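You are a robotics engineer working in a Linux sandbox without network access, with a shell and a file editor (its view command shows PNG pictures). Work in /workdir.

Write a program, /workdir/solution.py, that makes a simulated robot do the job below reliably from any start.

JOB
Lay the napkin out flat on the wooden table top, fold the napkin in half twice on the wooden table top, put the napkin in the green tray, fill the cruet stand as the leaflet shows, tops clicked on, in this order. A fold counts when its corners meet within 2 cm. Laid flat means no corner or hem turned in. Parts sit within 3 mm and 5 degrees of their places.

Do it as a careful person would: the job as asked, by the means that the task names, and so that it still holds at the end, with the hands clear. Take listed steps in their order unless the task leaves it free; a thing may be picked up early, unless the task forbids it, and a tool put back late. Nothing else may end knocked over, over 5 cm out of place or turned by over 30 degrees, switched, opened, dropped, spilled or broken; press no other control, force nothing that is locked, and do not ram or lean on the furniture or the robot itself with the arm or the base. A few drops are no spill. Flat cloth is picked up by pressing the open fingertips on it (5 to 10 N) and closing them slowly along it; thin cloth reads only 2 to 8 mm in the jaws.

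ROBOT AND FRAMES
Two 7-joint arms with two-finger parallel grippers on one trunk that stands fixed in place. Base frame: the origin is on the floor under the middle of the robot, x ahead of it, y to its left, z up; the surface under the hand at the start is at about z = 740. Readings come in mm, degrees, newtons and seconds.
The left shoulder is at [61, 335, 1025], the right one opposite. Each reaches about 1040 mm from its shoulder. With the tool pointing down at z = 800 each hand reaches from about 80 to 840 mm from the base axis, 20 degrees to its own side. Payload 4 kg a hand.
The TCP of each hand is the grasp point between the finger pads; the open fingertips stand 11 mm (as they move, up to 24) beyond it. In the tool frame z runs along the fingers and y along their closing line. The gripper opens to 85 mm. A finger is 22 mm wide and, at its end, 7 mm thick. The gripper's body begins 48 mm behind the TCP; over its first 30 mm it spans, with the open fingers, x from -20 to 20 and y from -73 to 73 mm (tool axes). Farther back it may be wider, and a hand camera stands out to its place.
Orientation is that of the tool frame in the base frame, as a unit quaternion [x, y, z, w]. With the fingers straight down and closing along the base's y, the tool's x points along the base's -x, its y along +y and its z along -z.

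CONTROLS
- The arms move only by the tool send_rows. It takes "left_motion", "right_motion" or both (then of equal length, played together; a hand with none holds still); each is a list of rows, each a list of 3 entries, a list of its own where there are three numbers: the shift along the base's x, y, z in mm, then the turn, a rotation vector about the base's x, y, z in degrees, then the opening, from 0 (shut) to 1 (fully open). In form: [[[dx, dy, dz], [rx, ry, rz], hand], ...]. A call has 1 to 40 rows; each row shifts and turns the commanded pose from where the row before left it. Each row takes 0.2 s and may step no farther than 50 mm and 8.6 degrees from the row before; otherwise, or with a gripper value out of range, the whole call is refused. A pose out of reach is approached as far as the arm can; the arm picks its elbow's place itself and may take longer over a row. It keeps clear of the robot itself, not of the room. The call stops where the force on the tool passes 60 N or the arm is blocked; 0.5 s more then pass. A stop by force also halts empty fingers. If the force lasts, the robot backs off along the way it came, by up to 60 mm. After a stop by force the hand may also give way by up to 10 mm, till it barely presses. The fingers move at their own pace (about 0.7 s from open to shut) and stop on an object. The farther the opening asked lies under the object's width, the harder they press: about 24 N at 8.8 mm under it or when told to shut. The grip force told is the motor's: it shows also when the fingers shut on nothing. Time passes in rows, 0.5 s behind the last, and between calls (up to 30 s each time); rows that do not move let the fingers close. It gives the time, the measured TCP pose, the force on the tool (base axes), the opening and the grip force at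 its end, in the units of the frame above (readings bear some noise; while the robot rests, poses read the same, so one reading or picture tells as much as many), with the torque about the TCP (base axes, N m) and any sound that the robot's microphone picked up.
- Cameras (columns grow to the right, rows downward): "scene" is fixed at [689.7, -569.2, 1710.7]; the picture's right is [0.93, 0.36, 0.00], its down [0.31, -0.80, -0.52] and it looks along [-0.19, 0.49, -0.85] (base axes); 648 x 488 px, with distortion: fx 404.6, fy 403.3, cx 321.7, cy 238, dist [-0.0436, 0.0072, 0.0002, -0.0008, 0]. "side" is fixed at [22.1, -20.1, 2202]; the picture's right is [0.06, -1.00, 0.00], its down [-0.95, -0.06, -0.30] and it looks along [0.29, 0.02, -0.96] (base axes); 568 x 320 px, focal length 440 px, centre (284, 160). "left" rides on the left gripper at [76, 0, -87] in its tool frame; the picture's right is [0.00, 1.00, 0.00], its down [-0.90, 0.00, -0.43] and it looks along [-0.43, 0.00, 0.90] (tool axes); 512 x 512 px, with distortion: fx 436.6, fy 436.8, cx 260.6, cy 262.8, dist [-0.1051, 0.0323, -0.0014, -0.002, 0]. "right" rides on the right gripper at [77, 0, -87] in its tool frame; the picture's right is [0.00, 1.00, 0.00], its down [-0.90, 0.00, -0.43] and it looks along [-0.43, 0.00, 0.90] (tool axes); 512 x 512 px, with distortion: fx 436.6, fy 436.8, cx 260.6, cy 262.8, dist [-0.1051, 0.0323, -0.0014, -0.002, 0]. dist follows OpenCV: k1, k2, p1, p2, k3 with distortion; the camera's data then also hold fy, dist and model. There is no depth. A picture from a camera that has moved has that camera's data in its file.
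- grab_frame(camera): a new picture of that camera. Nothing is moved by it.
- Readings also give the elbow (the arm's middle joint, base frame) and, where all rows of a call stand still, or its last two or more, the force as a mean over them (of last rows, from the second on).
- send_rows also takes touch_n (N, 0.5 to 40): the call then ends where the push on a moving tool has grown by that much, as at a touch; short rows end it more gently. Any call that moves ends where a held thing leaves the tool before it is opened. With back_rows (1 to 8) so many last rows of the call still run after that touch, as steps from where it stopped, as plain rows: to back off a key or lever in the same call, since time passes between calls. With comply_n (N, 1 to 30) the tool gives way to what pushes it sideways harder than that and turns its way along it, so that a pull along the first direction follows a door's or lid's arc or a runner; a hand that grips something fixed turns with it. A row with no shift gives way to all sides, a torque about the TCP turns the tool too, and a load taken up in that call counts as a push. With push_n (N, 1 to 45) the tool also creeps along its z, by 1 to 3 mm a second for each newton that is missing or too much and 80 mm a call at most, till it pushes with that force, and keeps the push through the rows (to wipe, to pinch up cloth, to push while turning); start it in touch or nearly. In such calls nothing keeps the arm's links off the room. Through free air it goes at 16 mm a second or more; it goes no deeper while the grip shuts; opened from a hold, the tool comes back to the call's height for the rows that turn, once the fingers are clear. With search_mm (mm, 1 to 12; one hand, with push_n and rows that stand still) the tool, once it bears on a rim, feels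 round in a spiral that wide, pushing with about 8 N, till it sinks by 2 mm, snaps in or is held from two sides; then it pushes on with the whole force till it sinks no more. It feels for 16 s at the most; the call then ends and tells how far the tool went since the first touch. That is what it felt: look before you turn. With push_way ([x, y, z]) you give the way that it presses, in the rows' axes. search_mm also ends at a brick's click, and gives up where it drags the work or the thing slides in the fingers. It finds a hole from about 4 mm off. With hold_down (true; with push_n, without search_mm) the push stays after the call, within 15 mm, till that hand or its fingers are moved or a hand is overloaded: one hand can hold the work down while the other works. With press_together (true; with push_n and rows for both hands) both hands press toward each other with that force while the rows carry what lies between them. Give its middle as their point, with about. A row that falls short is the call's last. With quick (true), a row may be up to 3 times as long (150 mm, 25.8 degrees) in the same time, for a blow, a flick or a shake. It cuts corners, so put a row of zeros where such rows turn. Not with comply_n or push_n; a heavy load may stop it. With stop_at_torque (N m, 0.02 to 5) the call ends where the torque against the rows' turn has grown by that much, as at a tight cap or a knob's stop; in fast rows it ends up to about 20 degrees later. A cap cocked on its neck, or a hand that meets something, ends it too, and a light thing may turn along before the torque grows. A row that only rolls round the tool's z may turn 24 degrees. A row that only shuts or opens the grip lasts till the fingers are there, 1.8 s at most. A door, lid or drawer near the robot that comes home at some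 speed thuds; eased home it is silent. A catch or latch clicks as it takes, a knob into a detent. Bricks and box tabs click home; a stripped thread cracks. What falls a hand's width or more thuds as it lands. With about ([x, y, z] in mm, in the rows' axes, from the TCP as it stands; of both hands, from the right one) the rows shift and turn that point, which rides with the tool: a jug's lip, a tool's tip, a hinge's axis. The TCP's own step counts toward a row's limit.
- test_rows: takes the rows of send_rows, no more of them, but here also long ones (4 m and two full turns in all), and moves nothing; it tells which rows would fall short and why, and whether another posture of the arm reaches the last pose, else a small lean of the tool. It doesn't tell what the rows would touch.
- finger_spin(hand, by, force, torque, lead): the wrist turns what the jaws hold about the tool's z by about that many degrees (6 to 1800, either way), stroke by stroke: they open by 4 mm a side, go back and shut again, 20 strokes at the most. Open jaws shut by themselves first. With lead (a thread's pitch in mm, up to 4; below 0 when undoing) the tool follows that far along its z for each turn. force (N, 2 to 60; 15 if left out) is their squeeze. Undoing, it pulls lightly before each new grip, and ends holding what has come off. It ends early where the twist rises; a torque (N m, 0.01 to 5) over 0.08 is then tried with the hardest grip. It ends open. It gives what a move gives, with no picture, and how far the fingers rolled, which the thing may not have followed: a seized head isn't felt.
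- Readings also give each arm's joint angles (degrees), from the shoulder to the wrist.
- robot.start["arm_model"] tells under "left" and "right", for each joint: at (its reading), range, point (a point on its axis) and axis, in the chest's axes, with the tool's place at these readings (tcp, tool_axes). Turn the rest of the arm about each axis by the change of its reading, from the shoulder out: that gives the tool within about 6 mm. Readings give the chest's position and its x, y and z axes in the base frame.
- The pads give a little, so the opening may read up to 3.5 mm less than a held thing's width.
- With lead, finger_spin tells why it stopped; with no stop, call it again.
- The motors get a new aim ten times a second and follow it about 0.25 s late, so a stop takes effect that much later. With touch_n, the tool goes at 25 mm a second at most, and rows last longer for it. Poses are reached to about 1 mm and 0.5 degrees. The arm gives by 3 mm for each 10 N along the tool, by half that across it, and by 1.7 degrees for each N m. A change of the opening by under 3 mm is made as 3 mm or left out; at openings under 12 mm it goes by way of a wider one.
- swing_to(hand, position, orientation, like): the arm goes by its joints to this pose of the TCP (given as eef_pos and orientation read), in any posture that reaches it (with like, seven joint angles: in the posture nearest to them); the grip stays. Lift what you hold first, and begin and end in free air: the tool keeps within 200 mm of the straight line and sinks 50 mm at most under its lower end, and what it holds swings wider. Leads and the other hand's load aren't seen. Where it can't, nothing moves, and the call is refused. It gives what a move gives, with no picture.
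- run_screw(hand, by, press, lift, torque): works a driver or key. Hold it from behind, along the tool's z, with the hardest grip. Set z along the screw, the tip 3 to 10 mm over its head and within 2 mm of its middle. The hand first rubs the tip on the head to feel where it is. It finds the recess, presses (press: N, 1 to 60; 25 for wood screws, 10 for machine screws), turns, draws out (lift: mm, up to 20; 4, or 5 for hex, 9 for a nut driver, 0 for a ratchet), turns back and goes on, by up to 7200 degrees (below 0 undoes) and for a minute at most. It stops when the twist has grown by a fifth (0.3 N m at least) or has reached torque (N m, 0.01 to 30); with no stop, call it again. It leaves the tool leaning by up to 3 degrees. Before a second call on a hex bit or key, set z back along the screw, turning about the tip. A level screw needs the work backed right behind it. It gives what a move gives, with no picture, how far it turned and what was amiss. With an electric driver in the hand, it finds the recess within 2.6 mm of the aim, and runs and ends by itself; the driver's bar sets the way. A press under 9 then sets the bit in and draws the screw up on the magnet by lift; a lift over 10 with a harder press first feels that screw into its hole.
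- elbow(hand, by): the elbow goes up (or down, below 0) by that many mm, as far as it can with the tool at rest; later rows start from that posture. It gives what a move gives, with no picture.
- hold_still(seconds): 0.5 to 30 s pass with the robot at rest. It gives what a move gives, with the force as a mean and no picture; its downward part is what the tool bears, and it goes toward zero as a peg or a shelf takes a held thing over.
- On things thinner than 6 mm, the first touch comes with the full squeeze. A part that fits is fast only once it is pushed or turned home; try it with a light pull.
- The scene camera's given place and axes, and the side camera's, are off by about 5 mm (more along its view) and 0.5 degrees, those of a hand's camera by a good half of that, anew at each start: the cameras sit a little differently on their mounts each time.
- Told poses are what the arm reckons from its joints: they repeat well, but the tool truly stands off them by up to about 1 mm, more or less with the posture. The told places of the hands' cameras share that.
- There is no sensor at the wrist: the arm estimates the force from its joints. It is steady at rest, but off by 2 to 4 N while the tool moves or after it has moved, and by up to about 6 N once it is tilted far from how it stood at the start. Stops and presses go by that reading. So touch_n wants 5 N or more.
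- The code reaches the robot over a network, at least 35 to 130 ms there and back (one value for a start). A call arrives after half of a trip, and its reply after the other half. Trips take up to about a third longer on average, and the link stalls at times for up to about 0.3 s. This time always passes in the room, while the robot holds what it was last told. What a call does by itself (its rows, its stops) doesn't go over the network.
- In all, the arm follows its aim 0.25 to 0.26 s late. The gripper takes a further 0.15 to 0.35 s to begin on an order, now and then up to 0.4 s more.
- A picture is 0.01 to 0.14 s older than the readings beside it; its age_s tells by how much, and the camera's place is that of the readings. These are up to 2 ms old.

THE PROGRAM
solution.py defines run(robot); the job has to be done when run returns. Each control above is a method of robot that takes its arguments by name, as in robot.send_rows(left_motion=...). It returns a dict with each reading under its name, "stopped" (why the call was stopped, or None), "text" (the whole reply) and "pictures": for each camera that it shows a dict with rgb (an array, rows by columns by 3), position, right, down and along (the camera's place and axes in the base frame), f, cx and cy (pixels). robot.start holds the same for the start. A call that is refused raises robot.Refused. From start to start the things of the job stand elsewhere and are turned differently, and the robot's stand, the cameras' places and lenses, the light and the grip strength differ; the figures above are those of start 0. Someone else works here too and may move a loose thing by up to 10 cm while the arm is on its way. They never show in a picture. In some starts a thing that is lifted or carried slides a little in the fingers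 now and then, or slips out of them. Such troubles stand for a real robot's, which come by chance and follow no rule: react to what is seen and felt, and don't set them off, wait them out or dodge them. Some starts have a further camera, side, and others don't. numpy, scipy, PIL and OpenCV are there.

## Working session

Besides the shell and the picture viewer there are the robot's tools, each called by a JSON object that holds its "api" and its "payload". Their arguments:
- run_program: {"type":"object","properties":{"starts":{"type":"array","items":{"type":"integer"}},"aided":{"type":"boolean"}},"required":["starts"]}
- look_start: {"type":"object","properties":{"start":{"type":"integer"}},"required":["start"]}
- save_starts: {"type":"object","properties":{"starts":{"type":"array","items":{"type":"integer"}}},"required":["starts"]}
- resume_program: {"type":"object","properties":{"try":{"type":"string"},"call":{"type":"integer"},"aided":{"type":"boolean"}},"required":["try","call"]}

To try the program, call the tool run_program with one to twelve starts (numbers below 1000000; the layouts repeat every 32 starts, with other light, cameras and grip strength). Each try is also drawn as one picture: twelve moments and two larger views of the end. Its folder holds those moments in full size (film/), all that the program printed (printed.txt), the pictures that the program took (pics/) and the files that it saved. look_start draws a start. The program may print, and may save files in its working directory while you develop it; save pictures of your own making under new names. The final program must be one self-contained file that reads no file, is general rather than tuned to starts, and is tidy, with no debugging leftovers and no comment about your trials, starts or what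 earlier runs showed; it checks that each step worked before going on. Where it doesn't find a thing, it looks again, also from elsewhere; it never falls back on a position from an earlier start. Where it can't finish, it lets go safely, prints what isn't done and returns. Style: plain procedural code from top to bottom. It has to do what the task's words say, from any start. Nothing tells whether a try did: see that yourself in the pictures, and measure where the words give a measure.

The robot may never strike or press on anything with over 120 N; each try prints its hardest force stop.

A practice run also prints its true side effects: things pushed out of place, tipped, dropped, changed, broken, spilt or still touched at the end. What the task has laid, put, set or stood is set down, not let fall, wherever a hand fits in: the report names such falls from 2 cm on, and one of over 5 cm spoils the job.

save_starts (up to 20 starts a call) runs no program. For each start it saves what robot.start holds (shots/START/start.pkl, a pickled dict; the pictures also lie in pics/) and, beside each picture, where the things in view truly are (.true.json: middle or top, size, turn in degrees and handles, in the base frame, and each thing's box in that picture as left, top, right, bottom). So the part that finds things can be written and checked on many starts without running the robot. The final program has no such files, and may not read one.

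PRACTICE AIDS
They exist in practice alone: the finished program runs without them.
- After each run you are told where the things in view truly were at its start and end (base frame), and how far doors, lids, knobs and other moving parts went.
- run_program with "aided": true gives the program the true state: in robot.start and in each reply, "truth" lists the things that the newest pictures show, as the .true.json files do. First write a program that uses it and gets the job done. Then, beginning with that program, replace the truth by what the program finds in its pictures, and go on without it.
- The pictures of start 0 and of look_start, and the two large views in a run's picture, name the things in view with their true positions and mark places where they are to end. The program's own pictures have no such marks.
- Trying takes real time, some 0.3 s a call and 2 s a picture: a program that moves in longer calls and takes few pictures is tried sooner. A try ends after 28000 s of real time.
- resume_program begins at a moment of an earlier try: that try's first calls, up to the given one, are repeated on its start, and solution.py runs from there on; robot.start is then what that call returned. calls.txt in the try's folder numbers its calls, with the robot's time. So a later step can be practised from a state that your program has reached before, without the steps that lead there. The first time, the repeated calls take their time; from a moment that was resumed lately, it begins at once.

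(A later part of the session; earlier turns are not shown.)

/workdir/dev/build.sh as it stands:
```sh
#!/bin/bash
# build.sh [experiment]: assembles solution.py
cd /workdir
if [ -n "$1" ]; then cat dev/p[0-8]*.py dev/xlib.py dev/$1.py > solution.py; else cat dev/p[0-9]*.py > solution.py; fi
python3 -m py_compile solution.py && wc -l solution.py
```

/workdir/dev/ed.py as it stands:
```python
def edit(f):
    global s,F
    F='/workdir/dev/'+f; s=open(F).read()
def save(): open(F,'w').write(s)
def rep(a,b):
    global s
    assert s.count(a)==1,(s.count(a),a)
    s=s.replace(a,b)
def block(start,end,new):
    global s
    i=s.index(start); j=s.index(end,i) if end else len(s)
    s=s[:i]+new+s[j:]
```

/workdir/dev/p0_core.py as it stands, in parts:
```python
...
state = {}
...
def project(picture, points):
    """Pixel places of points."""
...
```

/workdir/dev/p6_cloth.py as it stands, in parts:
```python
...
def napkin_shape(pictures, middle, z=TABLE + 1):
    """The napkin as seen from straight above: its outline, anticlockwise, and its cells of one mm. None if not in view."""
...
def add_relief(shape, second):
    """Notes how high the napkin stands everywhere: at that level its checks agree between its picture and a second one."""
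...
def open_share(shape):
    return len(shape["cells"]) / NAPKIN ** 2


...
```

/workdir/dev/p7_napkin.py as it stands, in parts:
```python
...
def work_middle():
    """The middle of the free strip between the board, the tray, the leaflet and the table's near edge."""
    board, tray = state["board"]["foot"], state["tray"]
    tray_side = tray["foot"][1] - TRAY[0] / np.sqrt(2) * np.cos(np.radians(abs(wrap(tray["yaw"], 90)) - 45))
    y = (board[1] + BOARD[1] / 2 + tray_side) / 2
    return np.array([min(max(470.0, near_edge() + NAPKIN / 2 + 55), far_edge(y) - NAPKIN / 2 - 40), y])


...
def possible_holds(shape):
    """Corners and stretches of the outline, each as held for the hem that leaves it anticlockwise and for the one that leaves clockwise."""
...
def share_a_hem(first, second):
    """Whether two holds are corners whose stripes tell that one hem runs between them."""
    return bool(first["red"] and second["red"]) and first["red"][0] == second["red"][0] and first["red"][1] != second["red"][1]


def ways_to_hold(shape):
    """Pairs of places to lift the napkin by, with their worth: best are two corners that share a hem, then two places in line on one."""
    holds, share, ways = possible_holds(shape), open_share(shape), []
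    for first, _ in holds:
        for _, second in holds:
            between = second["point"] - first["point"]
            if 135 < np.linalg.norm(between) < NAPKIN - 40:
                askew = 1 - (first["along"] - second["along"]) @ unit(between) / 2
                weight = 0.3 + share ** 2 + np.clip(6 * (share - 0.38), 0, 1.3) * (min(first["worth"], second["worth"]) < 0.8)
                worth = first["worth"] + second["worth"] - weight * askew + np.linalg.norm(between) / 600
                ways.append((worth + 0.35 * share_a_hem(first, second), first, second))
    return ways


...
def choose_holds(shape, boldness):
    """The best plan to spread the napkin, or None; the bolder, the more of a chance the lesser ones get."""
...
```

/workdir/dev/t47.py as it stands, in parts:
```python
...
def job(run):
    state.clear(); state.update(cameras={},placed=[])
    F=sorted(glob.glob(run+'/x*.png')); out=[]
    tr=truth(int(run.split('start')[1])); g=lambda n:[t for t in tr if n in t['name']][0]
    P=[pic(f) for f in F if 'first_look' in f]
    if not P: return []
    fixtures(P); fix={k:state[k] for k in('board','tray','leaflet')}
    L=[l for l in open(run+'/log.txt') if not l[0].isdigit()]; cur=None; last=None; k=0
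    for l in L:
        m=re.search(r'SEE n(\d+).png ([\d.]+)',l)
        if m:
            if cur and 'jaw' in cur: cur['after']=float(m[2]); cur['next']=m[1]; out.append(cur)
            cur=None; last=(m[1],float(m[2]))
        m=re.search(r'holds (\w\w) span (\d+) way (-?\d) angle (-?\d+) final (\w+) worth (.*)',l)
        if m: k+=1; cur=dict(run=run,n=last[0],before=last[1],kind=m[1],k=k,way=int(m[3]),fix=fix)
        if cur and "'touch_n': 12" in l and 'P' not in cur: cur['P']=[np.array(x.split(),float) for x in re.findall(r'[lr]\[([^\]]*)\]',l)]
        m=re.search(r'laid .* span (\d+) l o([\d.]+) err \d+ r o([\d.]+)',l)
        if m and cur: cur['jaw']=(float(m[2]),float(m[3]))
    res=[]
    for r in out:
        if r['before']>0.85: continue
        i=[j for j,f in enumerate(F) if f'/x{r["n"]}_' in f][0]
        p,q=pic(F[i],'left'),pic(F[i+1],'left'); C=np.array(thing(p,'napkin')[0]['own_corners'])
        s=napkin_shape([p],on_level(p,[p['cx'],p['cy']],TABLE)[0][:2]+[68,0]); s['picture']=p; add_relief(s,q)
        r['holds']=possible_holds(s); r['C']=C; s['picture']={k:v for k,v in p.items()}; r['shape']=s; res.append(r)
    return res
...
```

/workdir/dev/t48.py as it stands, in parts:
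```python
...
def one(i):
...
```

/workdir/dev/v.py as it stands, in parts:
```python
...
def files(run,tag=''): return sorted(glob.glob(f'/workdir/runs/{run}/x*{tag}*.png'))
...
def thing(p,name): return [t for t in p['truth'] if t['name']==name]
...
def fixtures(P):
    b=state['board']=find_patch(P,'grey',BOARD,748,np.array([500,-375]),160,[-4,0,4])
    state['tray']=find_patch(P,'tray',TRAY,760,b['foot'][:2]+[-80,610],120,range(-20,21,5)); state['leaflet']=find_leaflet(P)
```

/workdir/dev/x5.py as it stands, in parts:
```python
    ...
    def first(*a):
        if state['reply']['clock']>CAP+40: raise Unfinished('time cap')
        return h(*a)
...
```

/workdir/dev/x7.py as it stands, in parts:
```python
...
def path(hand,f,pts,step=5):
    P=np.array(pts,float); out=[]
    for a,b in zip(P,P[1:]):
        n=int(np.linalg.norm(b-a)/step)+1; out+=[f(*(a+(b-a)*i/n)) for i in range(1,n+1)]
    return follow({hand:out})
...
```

View /tmp/m087.png

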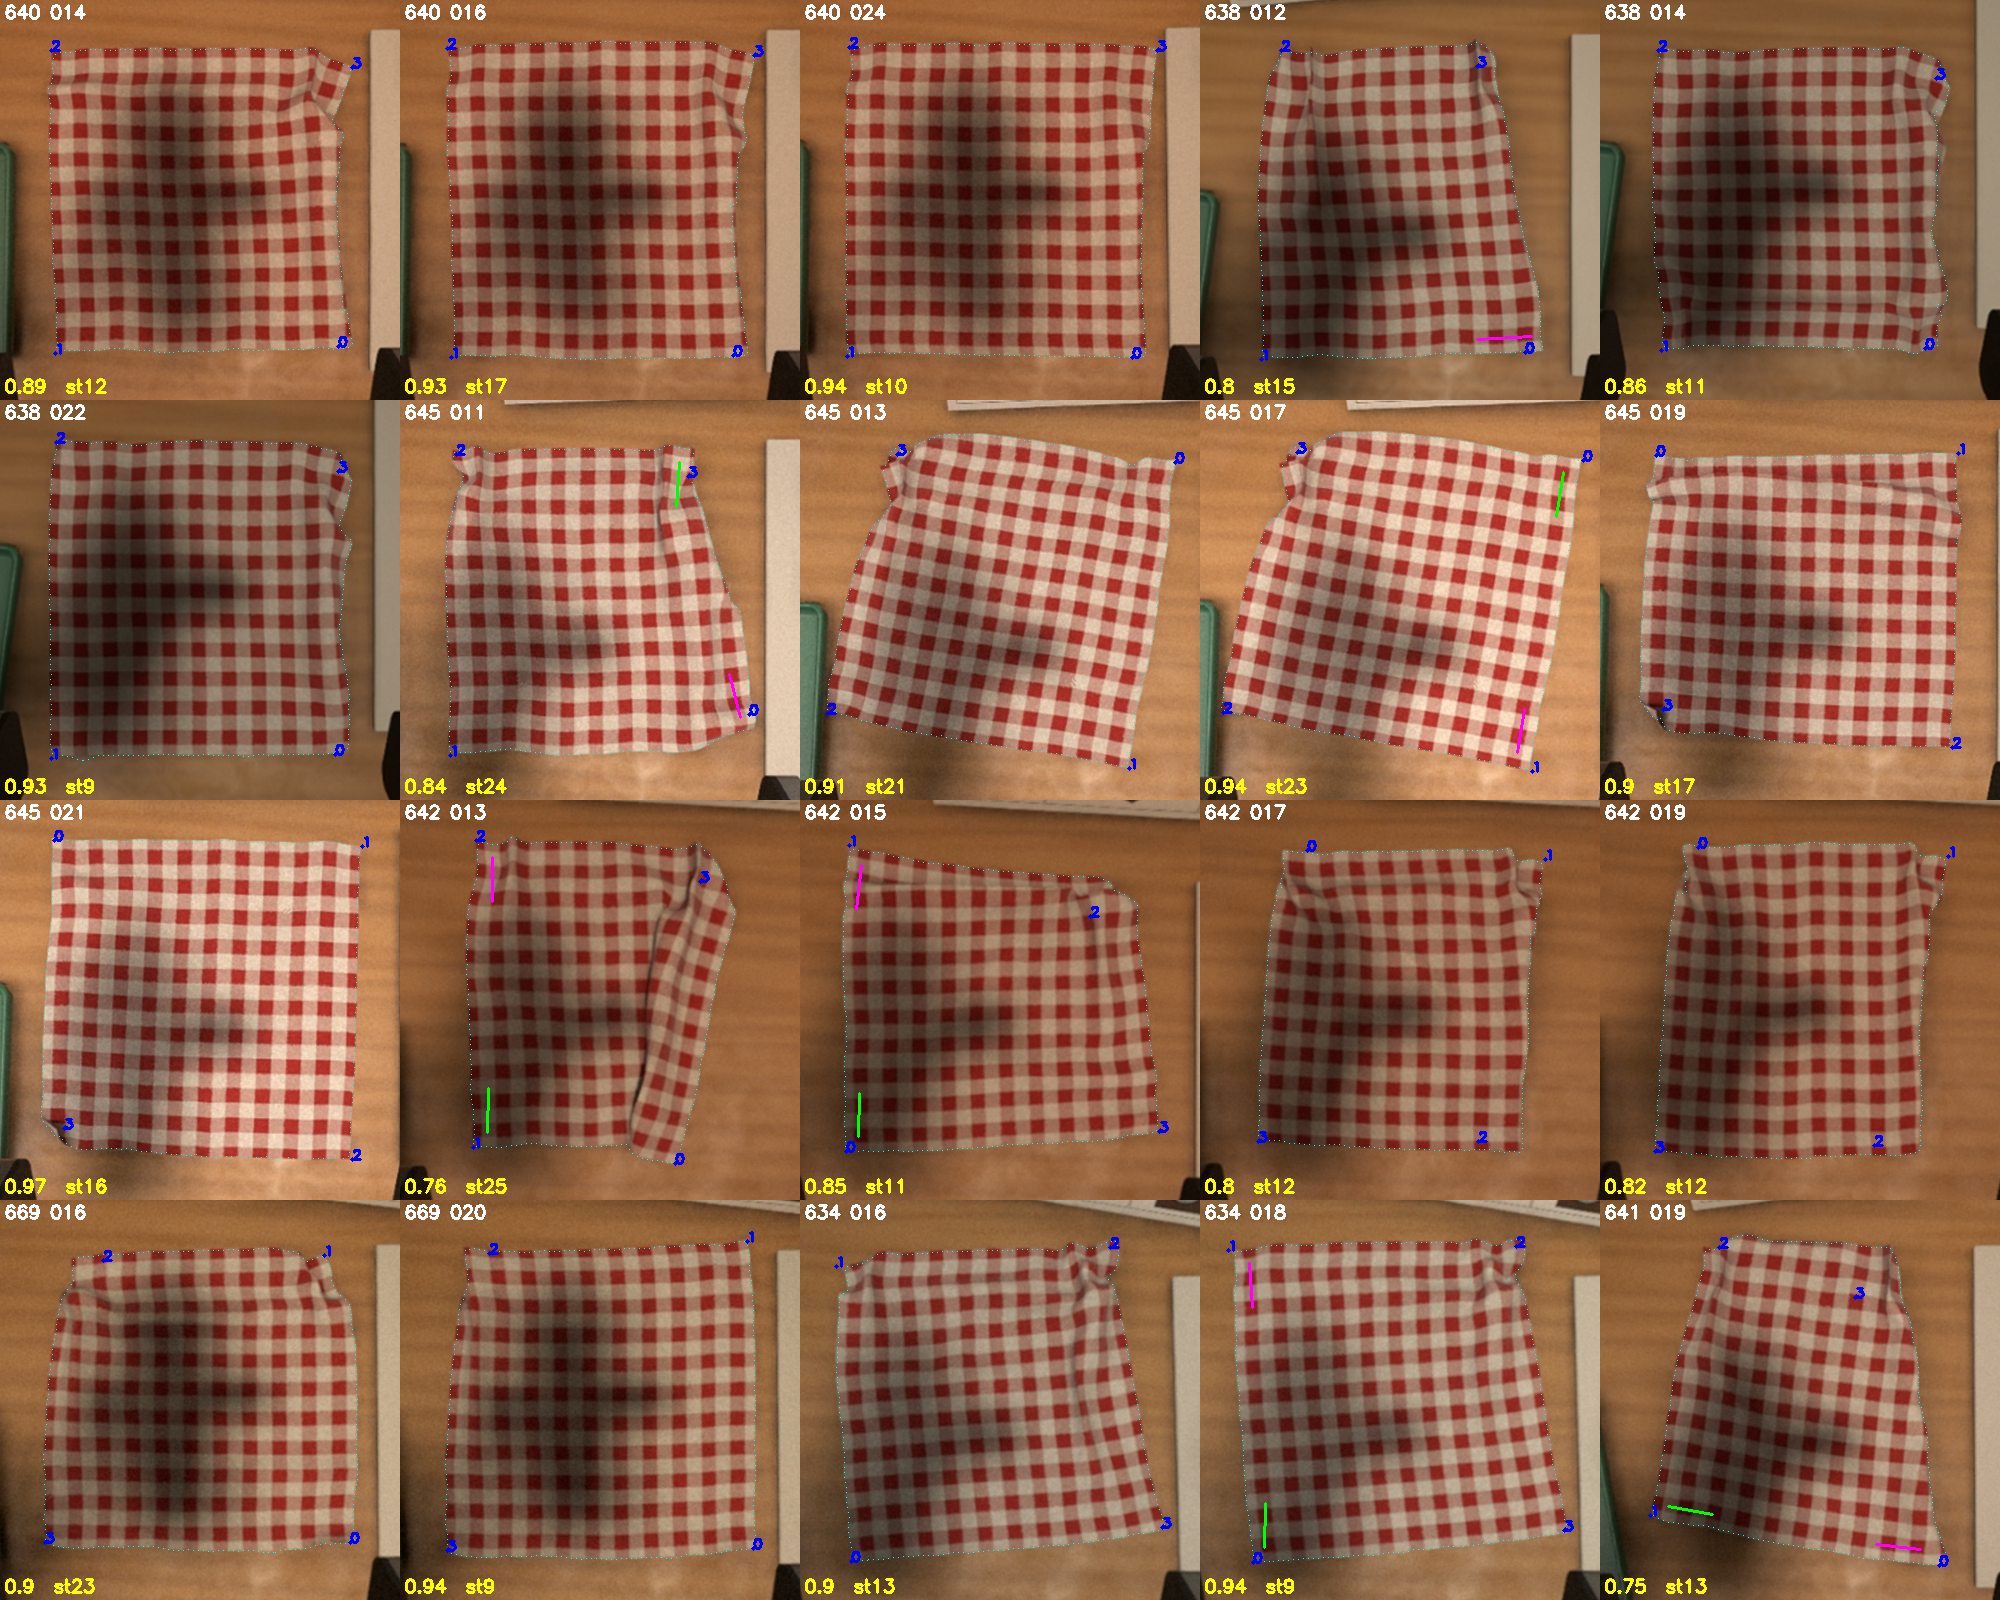

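```bash
cd /workdir; ls -t dev/t4*.py dev/t3*.py | head -5; grep -l choose_holds dev/t*.py dev/u*.py; cat dev/t44.py | head -40; cat dev/u1.py | head -30
```

```text
dev/t48.py
dev/t47.py
dev/t46.py
dev/t45.py
dev/t42.py
dev/t24.py
dev/t40.py
dev/t48.py
import sys,os,pickle; sys.path.insert(0,'/workdir/dev')
from v import *
from multiprocessing import Pool
cv2.setNumThreads(1)
def one(run):
  try:
    state.clear(); state.update(cameras={},placed=[],random=np.random.default_rng(0))
    P=[pic(f) for f in files(run,'first_look')]; fixtures(P)
    P+=[pic(f) for f in files(run,'survey')[:2]]
    st=search_stand(P)
    if st['score']>SURE['stand']: note_stand(st)
    T=[t for p in P for t in p['truth'] if 'centre' in t]; out=[]
    for name in ["oil cruet","vinegar cruet","cheese shaker","chili shaker","first pourer","first top"]:
        tn={'pourer':'pourer','top':'shaker top'}.get(KINDS[name],name)
        places=[pl for p in P for pl in likely_places(p,name)]
        avoid=[(state["stand"]["foot"], STAND[0] / 2)] if "stand" in state and KINDS[name] in ("top", "pourer") else []
        seen=[]
        for part in find_part(P,name,places,avoid):
            c=part['foot']+part['axis']*height_of(name)/2
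            if any(distance(c,s)<16 for s in seen): continue
            seen.append(c)
            off=np.mgrid[-4:5:2,-4:5:2,:1].reshape(3,-1).T
            M=[part_match(p,name,part['foot']+off,np.tile(part['axis'],(len(off),1)),1.0) for p in P]
            len_=over_views([(m.max(keepdims=True),w.mean(keepdims=True)) for m,w in M])[0]
            d=min([distance(c,t['centre']) for t in T if t['name']==tn]+[999])
            out.append((run,name,part['score'],float(len_),d,c))
    return out
  except Exception as e: return []
R=[os.path.basename(r) for r in sorted(glob.glob('/workdir/runs/0[6-8]*_start*')) if glob.glob(r+'/x004_survey.png') and glob.glob(r+'/x002_first_look.png')]
by={}
for r in R: by.setdefault(int(r.split('start')[1])%32,[]).append(r)
R=[r for k in by for r in by[k][-3:]]
print(len(R),sorted(by))
with Pool(2) as p: O=[x for o in p.map(one,R) for x in o]
pickle.dump(O,open('/tmp/t44.pkl','wb'))
for kind in ('cruet','shaker','pourer','top'):
    A=[o for o in O if KINDS[o[1]]==kind]; t=[o for o in A if o[4]<12]; f=[o for o in A if o[4]>=12 and o[2]>0]
    print(kind,len(t),'of',2*len(R))
    for i in (2,3):
        print('  true low',np.round(sorted(o[i] for o in t)[:14],2).tolist(),'\n  false high',np.round(sorted(o[i] for o in f)[::-1][:14],2).tolist())
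# story of an unaided run from its pictures
import sys,re,pickle; sys.path.insert(0,'/workdir/dev'); from v import *
from multiprocessing import Pool
def upic(f):
    c=raw(f); hand=f.split('_')[-1][:-4]; r,d,a=(np.array(c[k]) for k in('right','down','along'))
    s,co=np.sin(np.radians(CAMERA_PITCH)),np.cos(np.radians(CAMERA_PITCH)); axes=np.array([-co*d-s*a,r,-s*d+co*a]).T
    tcp=np.array(c['position'])-axes@CAMERA_IN_TOOL; p=prepared(c,hand,tcp,axes,85.); p['file']=f; p['hand']=hand; return p
def frames(run):
    F=sorted(f for f in glob.glob(f'/workdir/runs/{run}/pics/*.png') if '/000_' not in f); F.sort(key=lambda f:int(f.split('/')[-1].split('_')[0]))
    T=[(int(l.split()[0]),float(l.split()[1])) for l in open(f'/workdir/runs/{run}/calls.txt') if 'grab_frame' in l]
    return list(zip(F,T))
def start(run):
    state.clear(); state.update(cameras={},placed=[],random=np.random.default_rng(0)); F=frames(run); fixtures([upic(f) for f,_ in F[:2]]); return F
def plan(p,mid,h=200):
    o=np.arange(-h,h,1.0); P=np.stack(np.meshgrid(mid[0]-o,mid[1]-o,[741.],indexing='ij'),-1)[:,:,0]
    im=cv2.remap(p['rgb'][:,:,::-1].copy(),project(p,P).astype(np.float32),None,cv2.INTER_CUBIC)
    return np.clip(im*(150/np.percentile(im,85)),0,255).astype(np.uint8)
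def job(run):
    F=start(run); out=[]
    for i,(f,(c,t)) in enumerate(F[2:],2):
        j=json.load(open(f[:-4]+'.json'))
        if 'left' not in f or j['along'][2]>-0.97 or abs(j['position'][2]-1260)>25: continue
        p=upic(f); s=napkin_shape([p],on_level(p,[p['cx'],p['cy']],TABLE)[0][:2]+[68,0])
        if s is None: continue
        s['picture']=p; mid=(s['outline'].min(0)+s['outline'].max(0))/2; sh=open_share(s); tag=f'{sh:.3f}'; txt=''
        if sh>0.9:
            rough,sides,stray=as_rectangle(s)
            C=[corner_near(p,q,heading(a-q),9) for q,a in zip(rough,np.roll(rough,-1,axis=0))]; pts,reds=(np.array([k[key] for k in C]) for key in('point','red'))
            fit=all(reds[:,0]==np.roll(reds[:,1],-1)) and all(reds[:,0]!=np.roll(reds[:,0],2)); dent=max(cv2.pointPolygonTest(pts.astype(np.float32),q.tolist(),True) for q in s['outline'][::3])
            txt=f"f{int(fit)} c{min(k['score'] for k in C):.2f} d{dent:.0f} s{stray:.0f} h{np.linalg.norm(pts-np.roll(pts,1,axis=0),axis=1).min():.0f} w{int(on_free_wood(s))}"
```

```bash
cd /workdir; cat dev/t48.py; cat dev/v.py | head -30; python3 - <<'E'
exec(open('dev/ed.py').read())
edit('p7_napkin.py')
rep('''    """Pairs of places to lift the napkin by, with their worth: best are two corners that share a hem, then two places in line on one."""
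    holds, share, ways = possible_holds(shape), open_share(shape), []
''','''    """Pairs of places to lift the napkin by, with their worth: best are two corners that share a hem, then two places in line on one.

    A side that is turned in should hang lowest: it opens as it trails.
    """
    holds, share, ways = possible_holds(shape), open_share(shape), []
    turned_in = 4 * np.mean([(hold["worth"] - 0.6) * hold["inward"] for hold, _ in holds if not hold["red"]], axis=0) * (share > 0.7)
''')
rep('''                ways.append((worth + 0.35 * share_a_hem(first, second), first, second))''','''                trailing = np.clip(turned_in @ (first["inward"] + second["inward"]), -0.2, 0.6)
                ways.append((worth + 0.35 * share_a_hem(first, second) + trailing, first, second))''')
save()
E
dev/build.sh
```

```text
import pickle,sys; sys.path.insert(0,'/workdir/dev'); from v import *
R=pickle.load(open('/tmp/messy2.pkl','rb')); ims=[]
import re, v as V
old=open('/tmp/p7_before.py').read(); old=old[old.index('def ways_to_hold'):old.index('def plan_spreading')].replace('def ways_to_hold','def ways_old'); exec(old)
new=ways_to_hold
from multiprocessing import Pool
def one(i):
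    r=R[i]; state.clear(); state.update(r['fix'],placed=[],random=np.random.default_rng(0)); s=r['shape']
    V.possible_holds=globals()['possible_holds']=lambda shape:r['holds']; out=[]
    for f in (ways_old,new):
        V.ways_to_hold=f; p=choose_holds(s,0); out.append(p and [h for h in p['holds'].values()])
    if out[0] and out[1] and all(distance(a['point'],b['point'])<3 for a,b in zip(*out)): return None
    p=s['picture']; c=project(p,at_height(s['cells'].mean(0),TABLE)); h=170; M=np.array([[1,0,h-c[0]],[0,1,h-c[1]]],float)
    im=cv2.warpAffine(p['rgb'][:,:,::-1].astype(np.uint8).copy(),M,(2*h,2*h)); px=lambda q:tuple(np.round(M@[*project(p,at_height(q,TABLE)),1]).astype(int).tolist())
    for hs,col,t in zip(out,((255,0,255),(255,255,0)),(4,2)):
        for k in hs or []: cv2.line(im,px(k['point']-22*k['along']),px(k['point']+22*k['along']),col,t)
    for j,q in enumerate(r['C']): cv2.putText(im,str(j),px(q),0,0.5,(255,0,0),2)
    return im,f"{r['run'][-12:-9]}_{r['run'][-3:]} n{r['n']} k{r['k']} {r['before']:.2f}>{r['after']:.2f}"
O=[o for o in Pool(2).map(one,[i for i,r in enumerate(R) if r['before']>0.38]) if o]; print(len(O))
mont([o[0] for o in O],5,0.8,'view/a.png',[o[1] for o in O])
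import glob,json,numpy as np,cv2,sys,time
src=''.join(open(f).read() for f in sorted(glob.glob('/workdir/dev/p[0-8]*.py')))
exec(src,globals())
RUNS=sorted({p.split('/')[-1] for p in glob.glob('/workdir/runs/020_*')},key=lambda r:int(r.split('start')[1]))
def raw(f):
    c=json.load(open(f[:-4]+'.json')); c['rgb']=cv2.imread(f)[:,:,::-1].copy(); return c
def pic(f,hand=None):
    c=raw(f); tr=c.pop('truth',None); hand=hand or c.get('hand') or ('left' if 'overL' in f or 'tray' in f else 'right')
    p=prepared(c,hand,np.array(c['tcp']),np.array(c['axes']),c['opening']); p['truth']=tr or []; p['file']=f; return p
def files(run,tag=''): return sorted(glob.glob(f'/workdir/runs/{run}/x*{tag}*.png'))
def begin(run):
    state.clear(); state['cameras']={}
    return [pic(f) for f in files(run,'over')]
def thing(p,name): return [t for t in p['truth'] if t['name']==name]
def crop(p,centre,half=40,scale=4,marks=(),gain=1.0):
    u,v=project(p,centre); h=int(half); M=np.array([[scale,0,-(u-h)*scale],[0,scale,-(v-h)*scale]],float)
    im=cv2.warpAffine(np.clip(p['rgb'][:,:,::-1]*gain,0,255).astype(np.uint8),M,(2*h*scale,2*h*scale),flags=cv2.INTER_CUBIC)
    for pts,col in marks:
        for q in project(p,np.asarray(pts,float).reshape(-1,3)): cv2.circle(im,tuple(np.round(M@[*q,1]).astype(int).tolist()),1,col,-1)
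    return im
from mont import mont
from truth import truth
np.set_printoptions(suppress=True,linewidth=170,precision=1)
def tr0(run,name): return [t for t in truth(int(run.split('start')[1])) if t['name']==name]
def fixtures(P):
    b=state['board']=find_patch(P,'grey',BOARD,748,np.array([500,-375]),160,[-4,0,4])
    state['tray']=find_patch(P,'tray',TRAY,760,b['foot'][:2]+[-80,610],120,range(-20,21,5)); state['leaflet']=find_leaflet(P)
2292 solution.py
```

```bash
cd /workdir; cat > dev/t49.py <<'E'
import sys; sys.path.insert(0,'/workdir/dev'); from v import *
from multiprocessing import Pool
cv2.setNumThreads(1)
L=[('640','016'),('640','024'),('638','012'),('638','022'),('645','011'),('645','017'),('645','021'),('642','013'),('642','015'),('642','019'),('669','014'),('669','020'),('634','018'),('641','017'),('641','019'),('641','021'),('637','019'),('637','021'),('615','013'),('647','013')]
def one(a):
    run='087_start'+a[0]; state.clear(); state.update(cameras={},placed=[],random=np.random.default_rng(0))
    fixtures([pic(f) for f in files(run,'first_look')])
    F=files(run); i=[k for k,f in enumerate(F) if f.split('/')[-1].startswith('x'+a[1])][0]
    p,q=pic(F[i]),pic(F[i+1] if i+1<len(F) else F[i]); t=thing(p,'napkin')[0]; C=np.array(t['own_corners'])
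    s=napkin_shape([p],work_middle()); s['picture']=p; add_relief(s,q)
    if i+1>=len(F): s['relief'][:]=0
    holds=possible_holds(s); T=4*np.mean([(h['worth']-0.6)*h['inward'] for h,_ in holds if not h['red']],axis=0)
    plan=choose_holds(s,0); mid=s['cells'].mean(0)
    o=np.arange(-200,200,1.0); P=np.stack(np.meshgrid(mid[0]-o,mid[1]-o,[741.],indexing='ij'),-1)[:,:,0]
    im=cv2.remap(p['rgb'][:,:,::-1].copy(),project(p,P).astype(np.float32),None,cv2.INTER_CUBIC); px=lambda q:(int(round(mid[1]-q[1]+200)),int(round(mid[0]-q[0]+200)))
    cv2.arrowedLine(im,px(mid),px(mid+T*250),(255,255,0),3)
    for h,k in (plan['holds'].items() if plan else []): cv2.line(im,px(k['point']-22*k['along']),px(k['point']+22*k['along']),(0,255,0) if h=='left' else (255,0,255),3)
    for j,c in enumerate(C): cv2.putText(im,str(j),px(c),0,0.5,(255,0,0),2)
    cv2.putText(im,f"{a[0]} {a[1]} {open_share(s):.2f} T{np.linalg.norm(T):.2f} way {plan and plan['way']}",(4,18),0,0.6,(255,255,255),2)
    return im
ims=Pool(2).map(one,L)
cv2.imwrite('/tmp/m49.png',cv2.resize(np.vstack([np.hstack(ims[i:i+5]) for i in range(0,20,5)]),None,fx=0.8,fy=0.8,interpolation=cv2.INTER_AREA))
E
time python3 dev/t49.py
```

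```text
real	0m14.825s
user	0m25.707s
sys	0m1.157s
```

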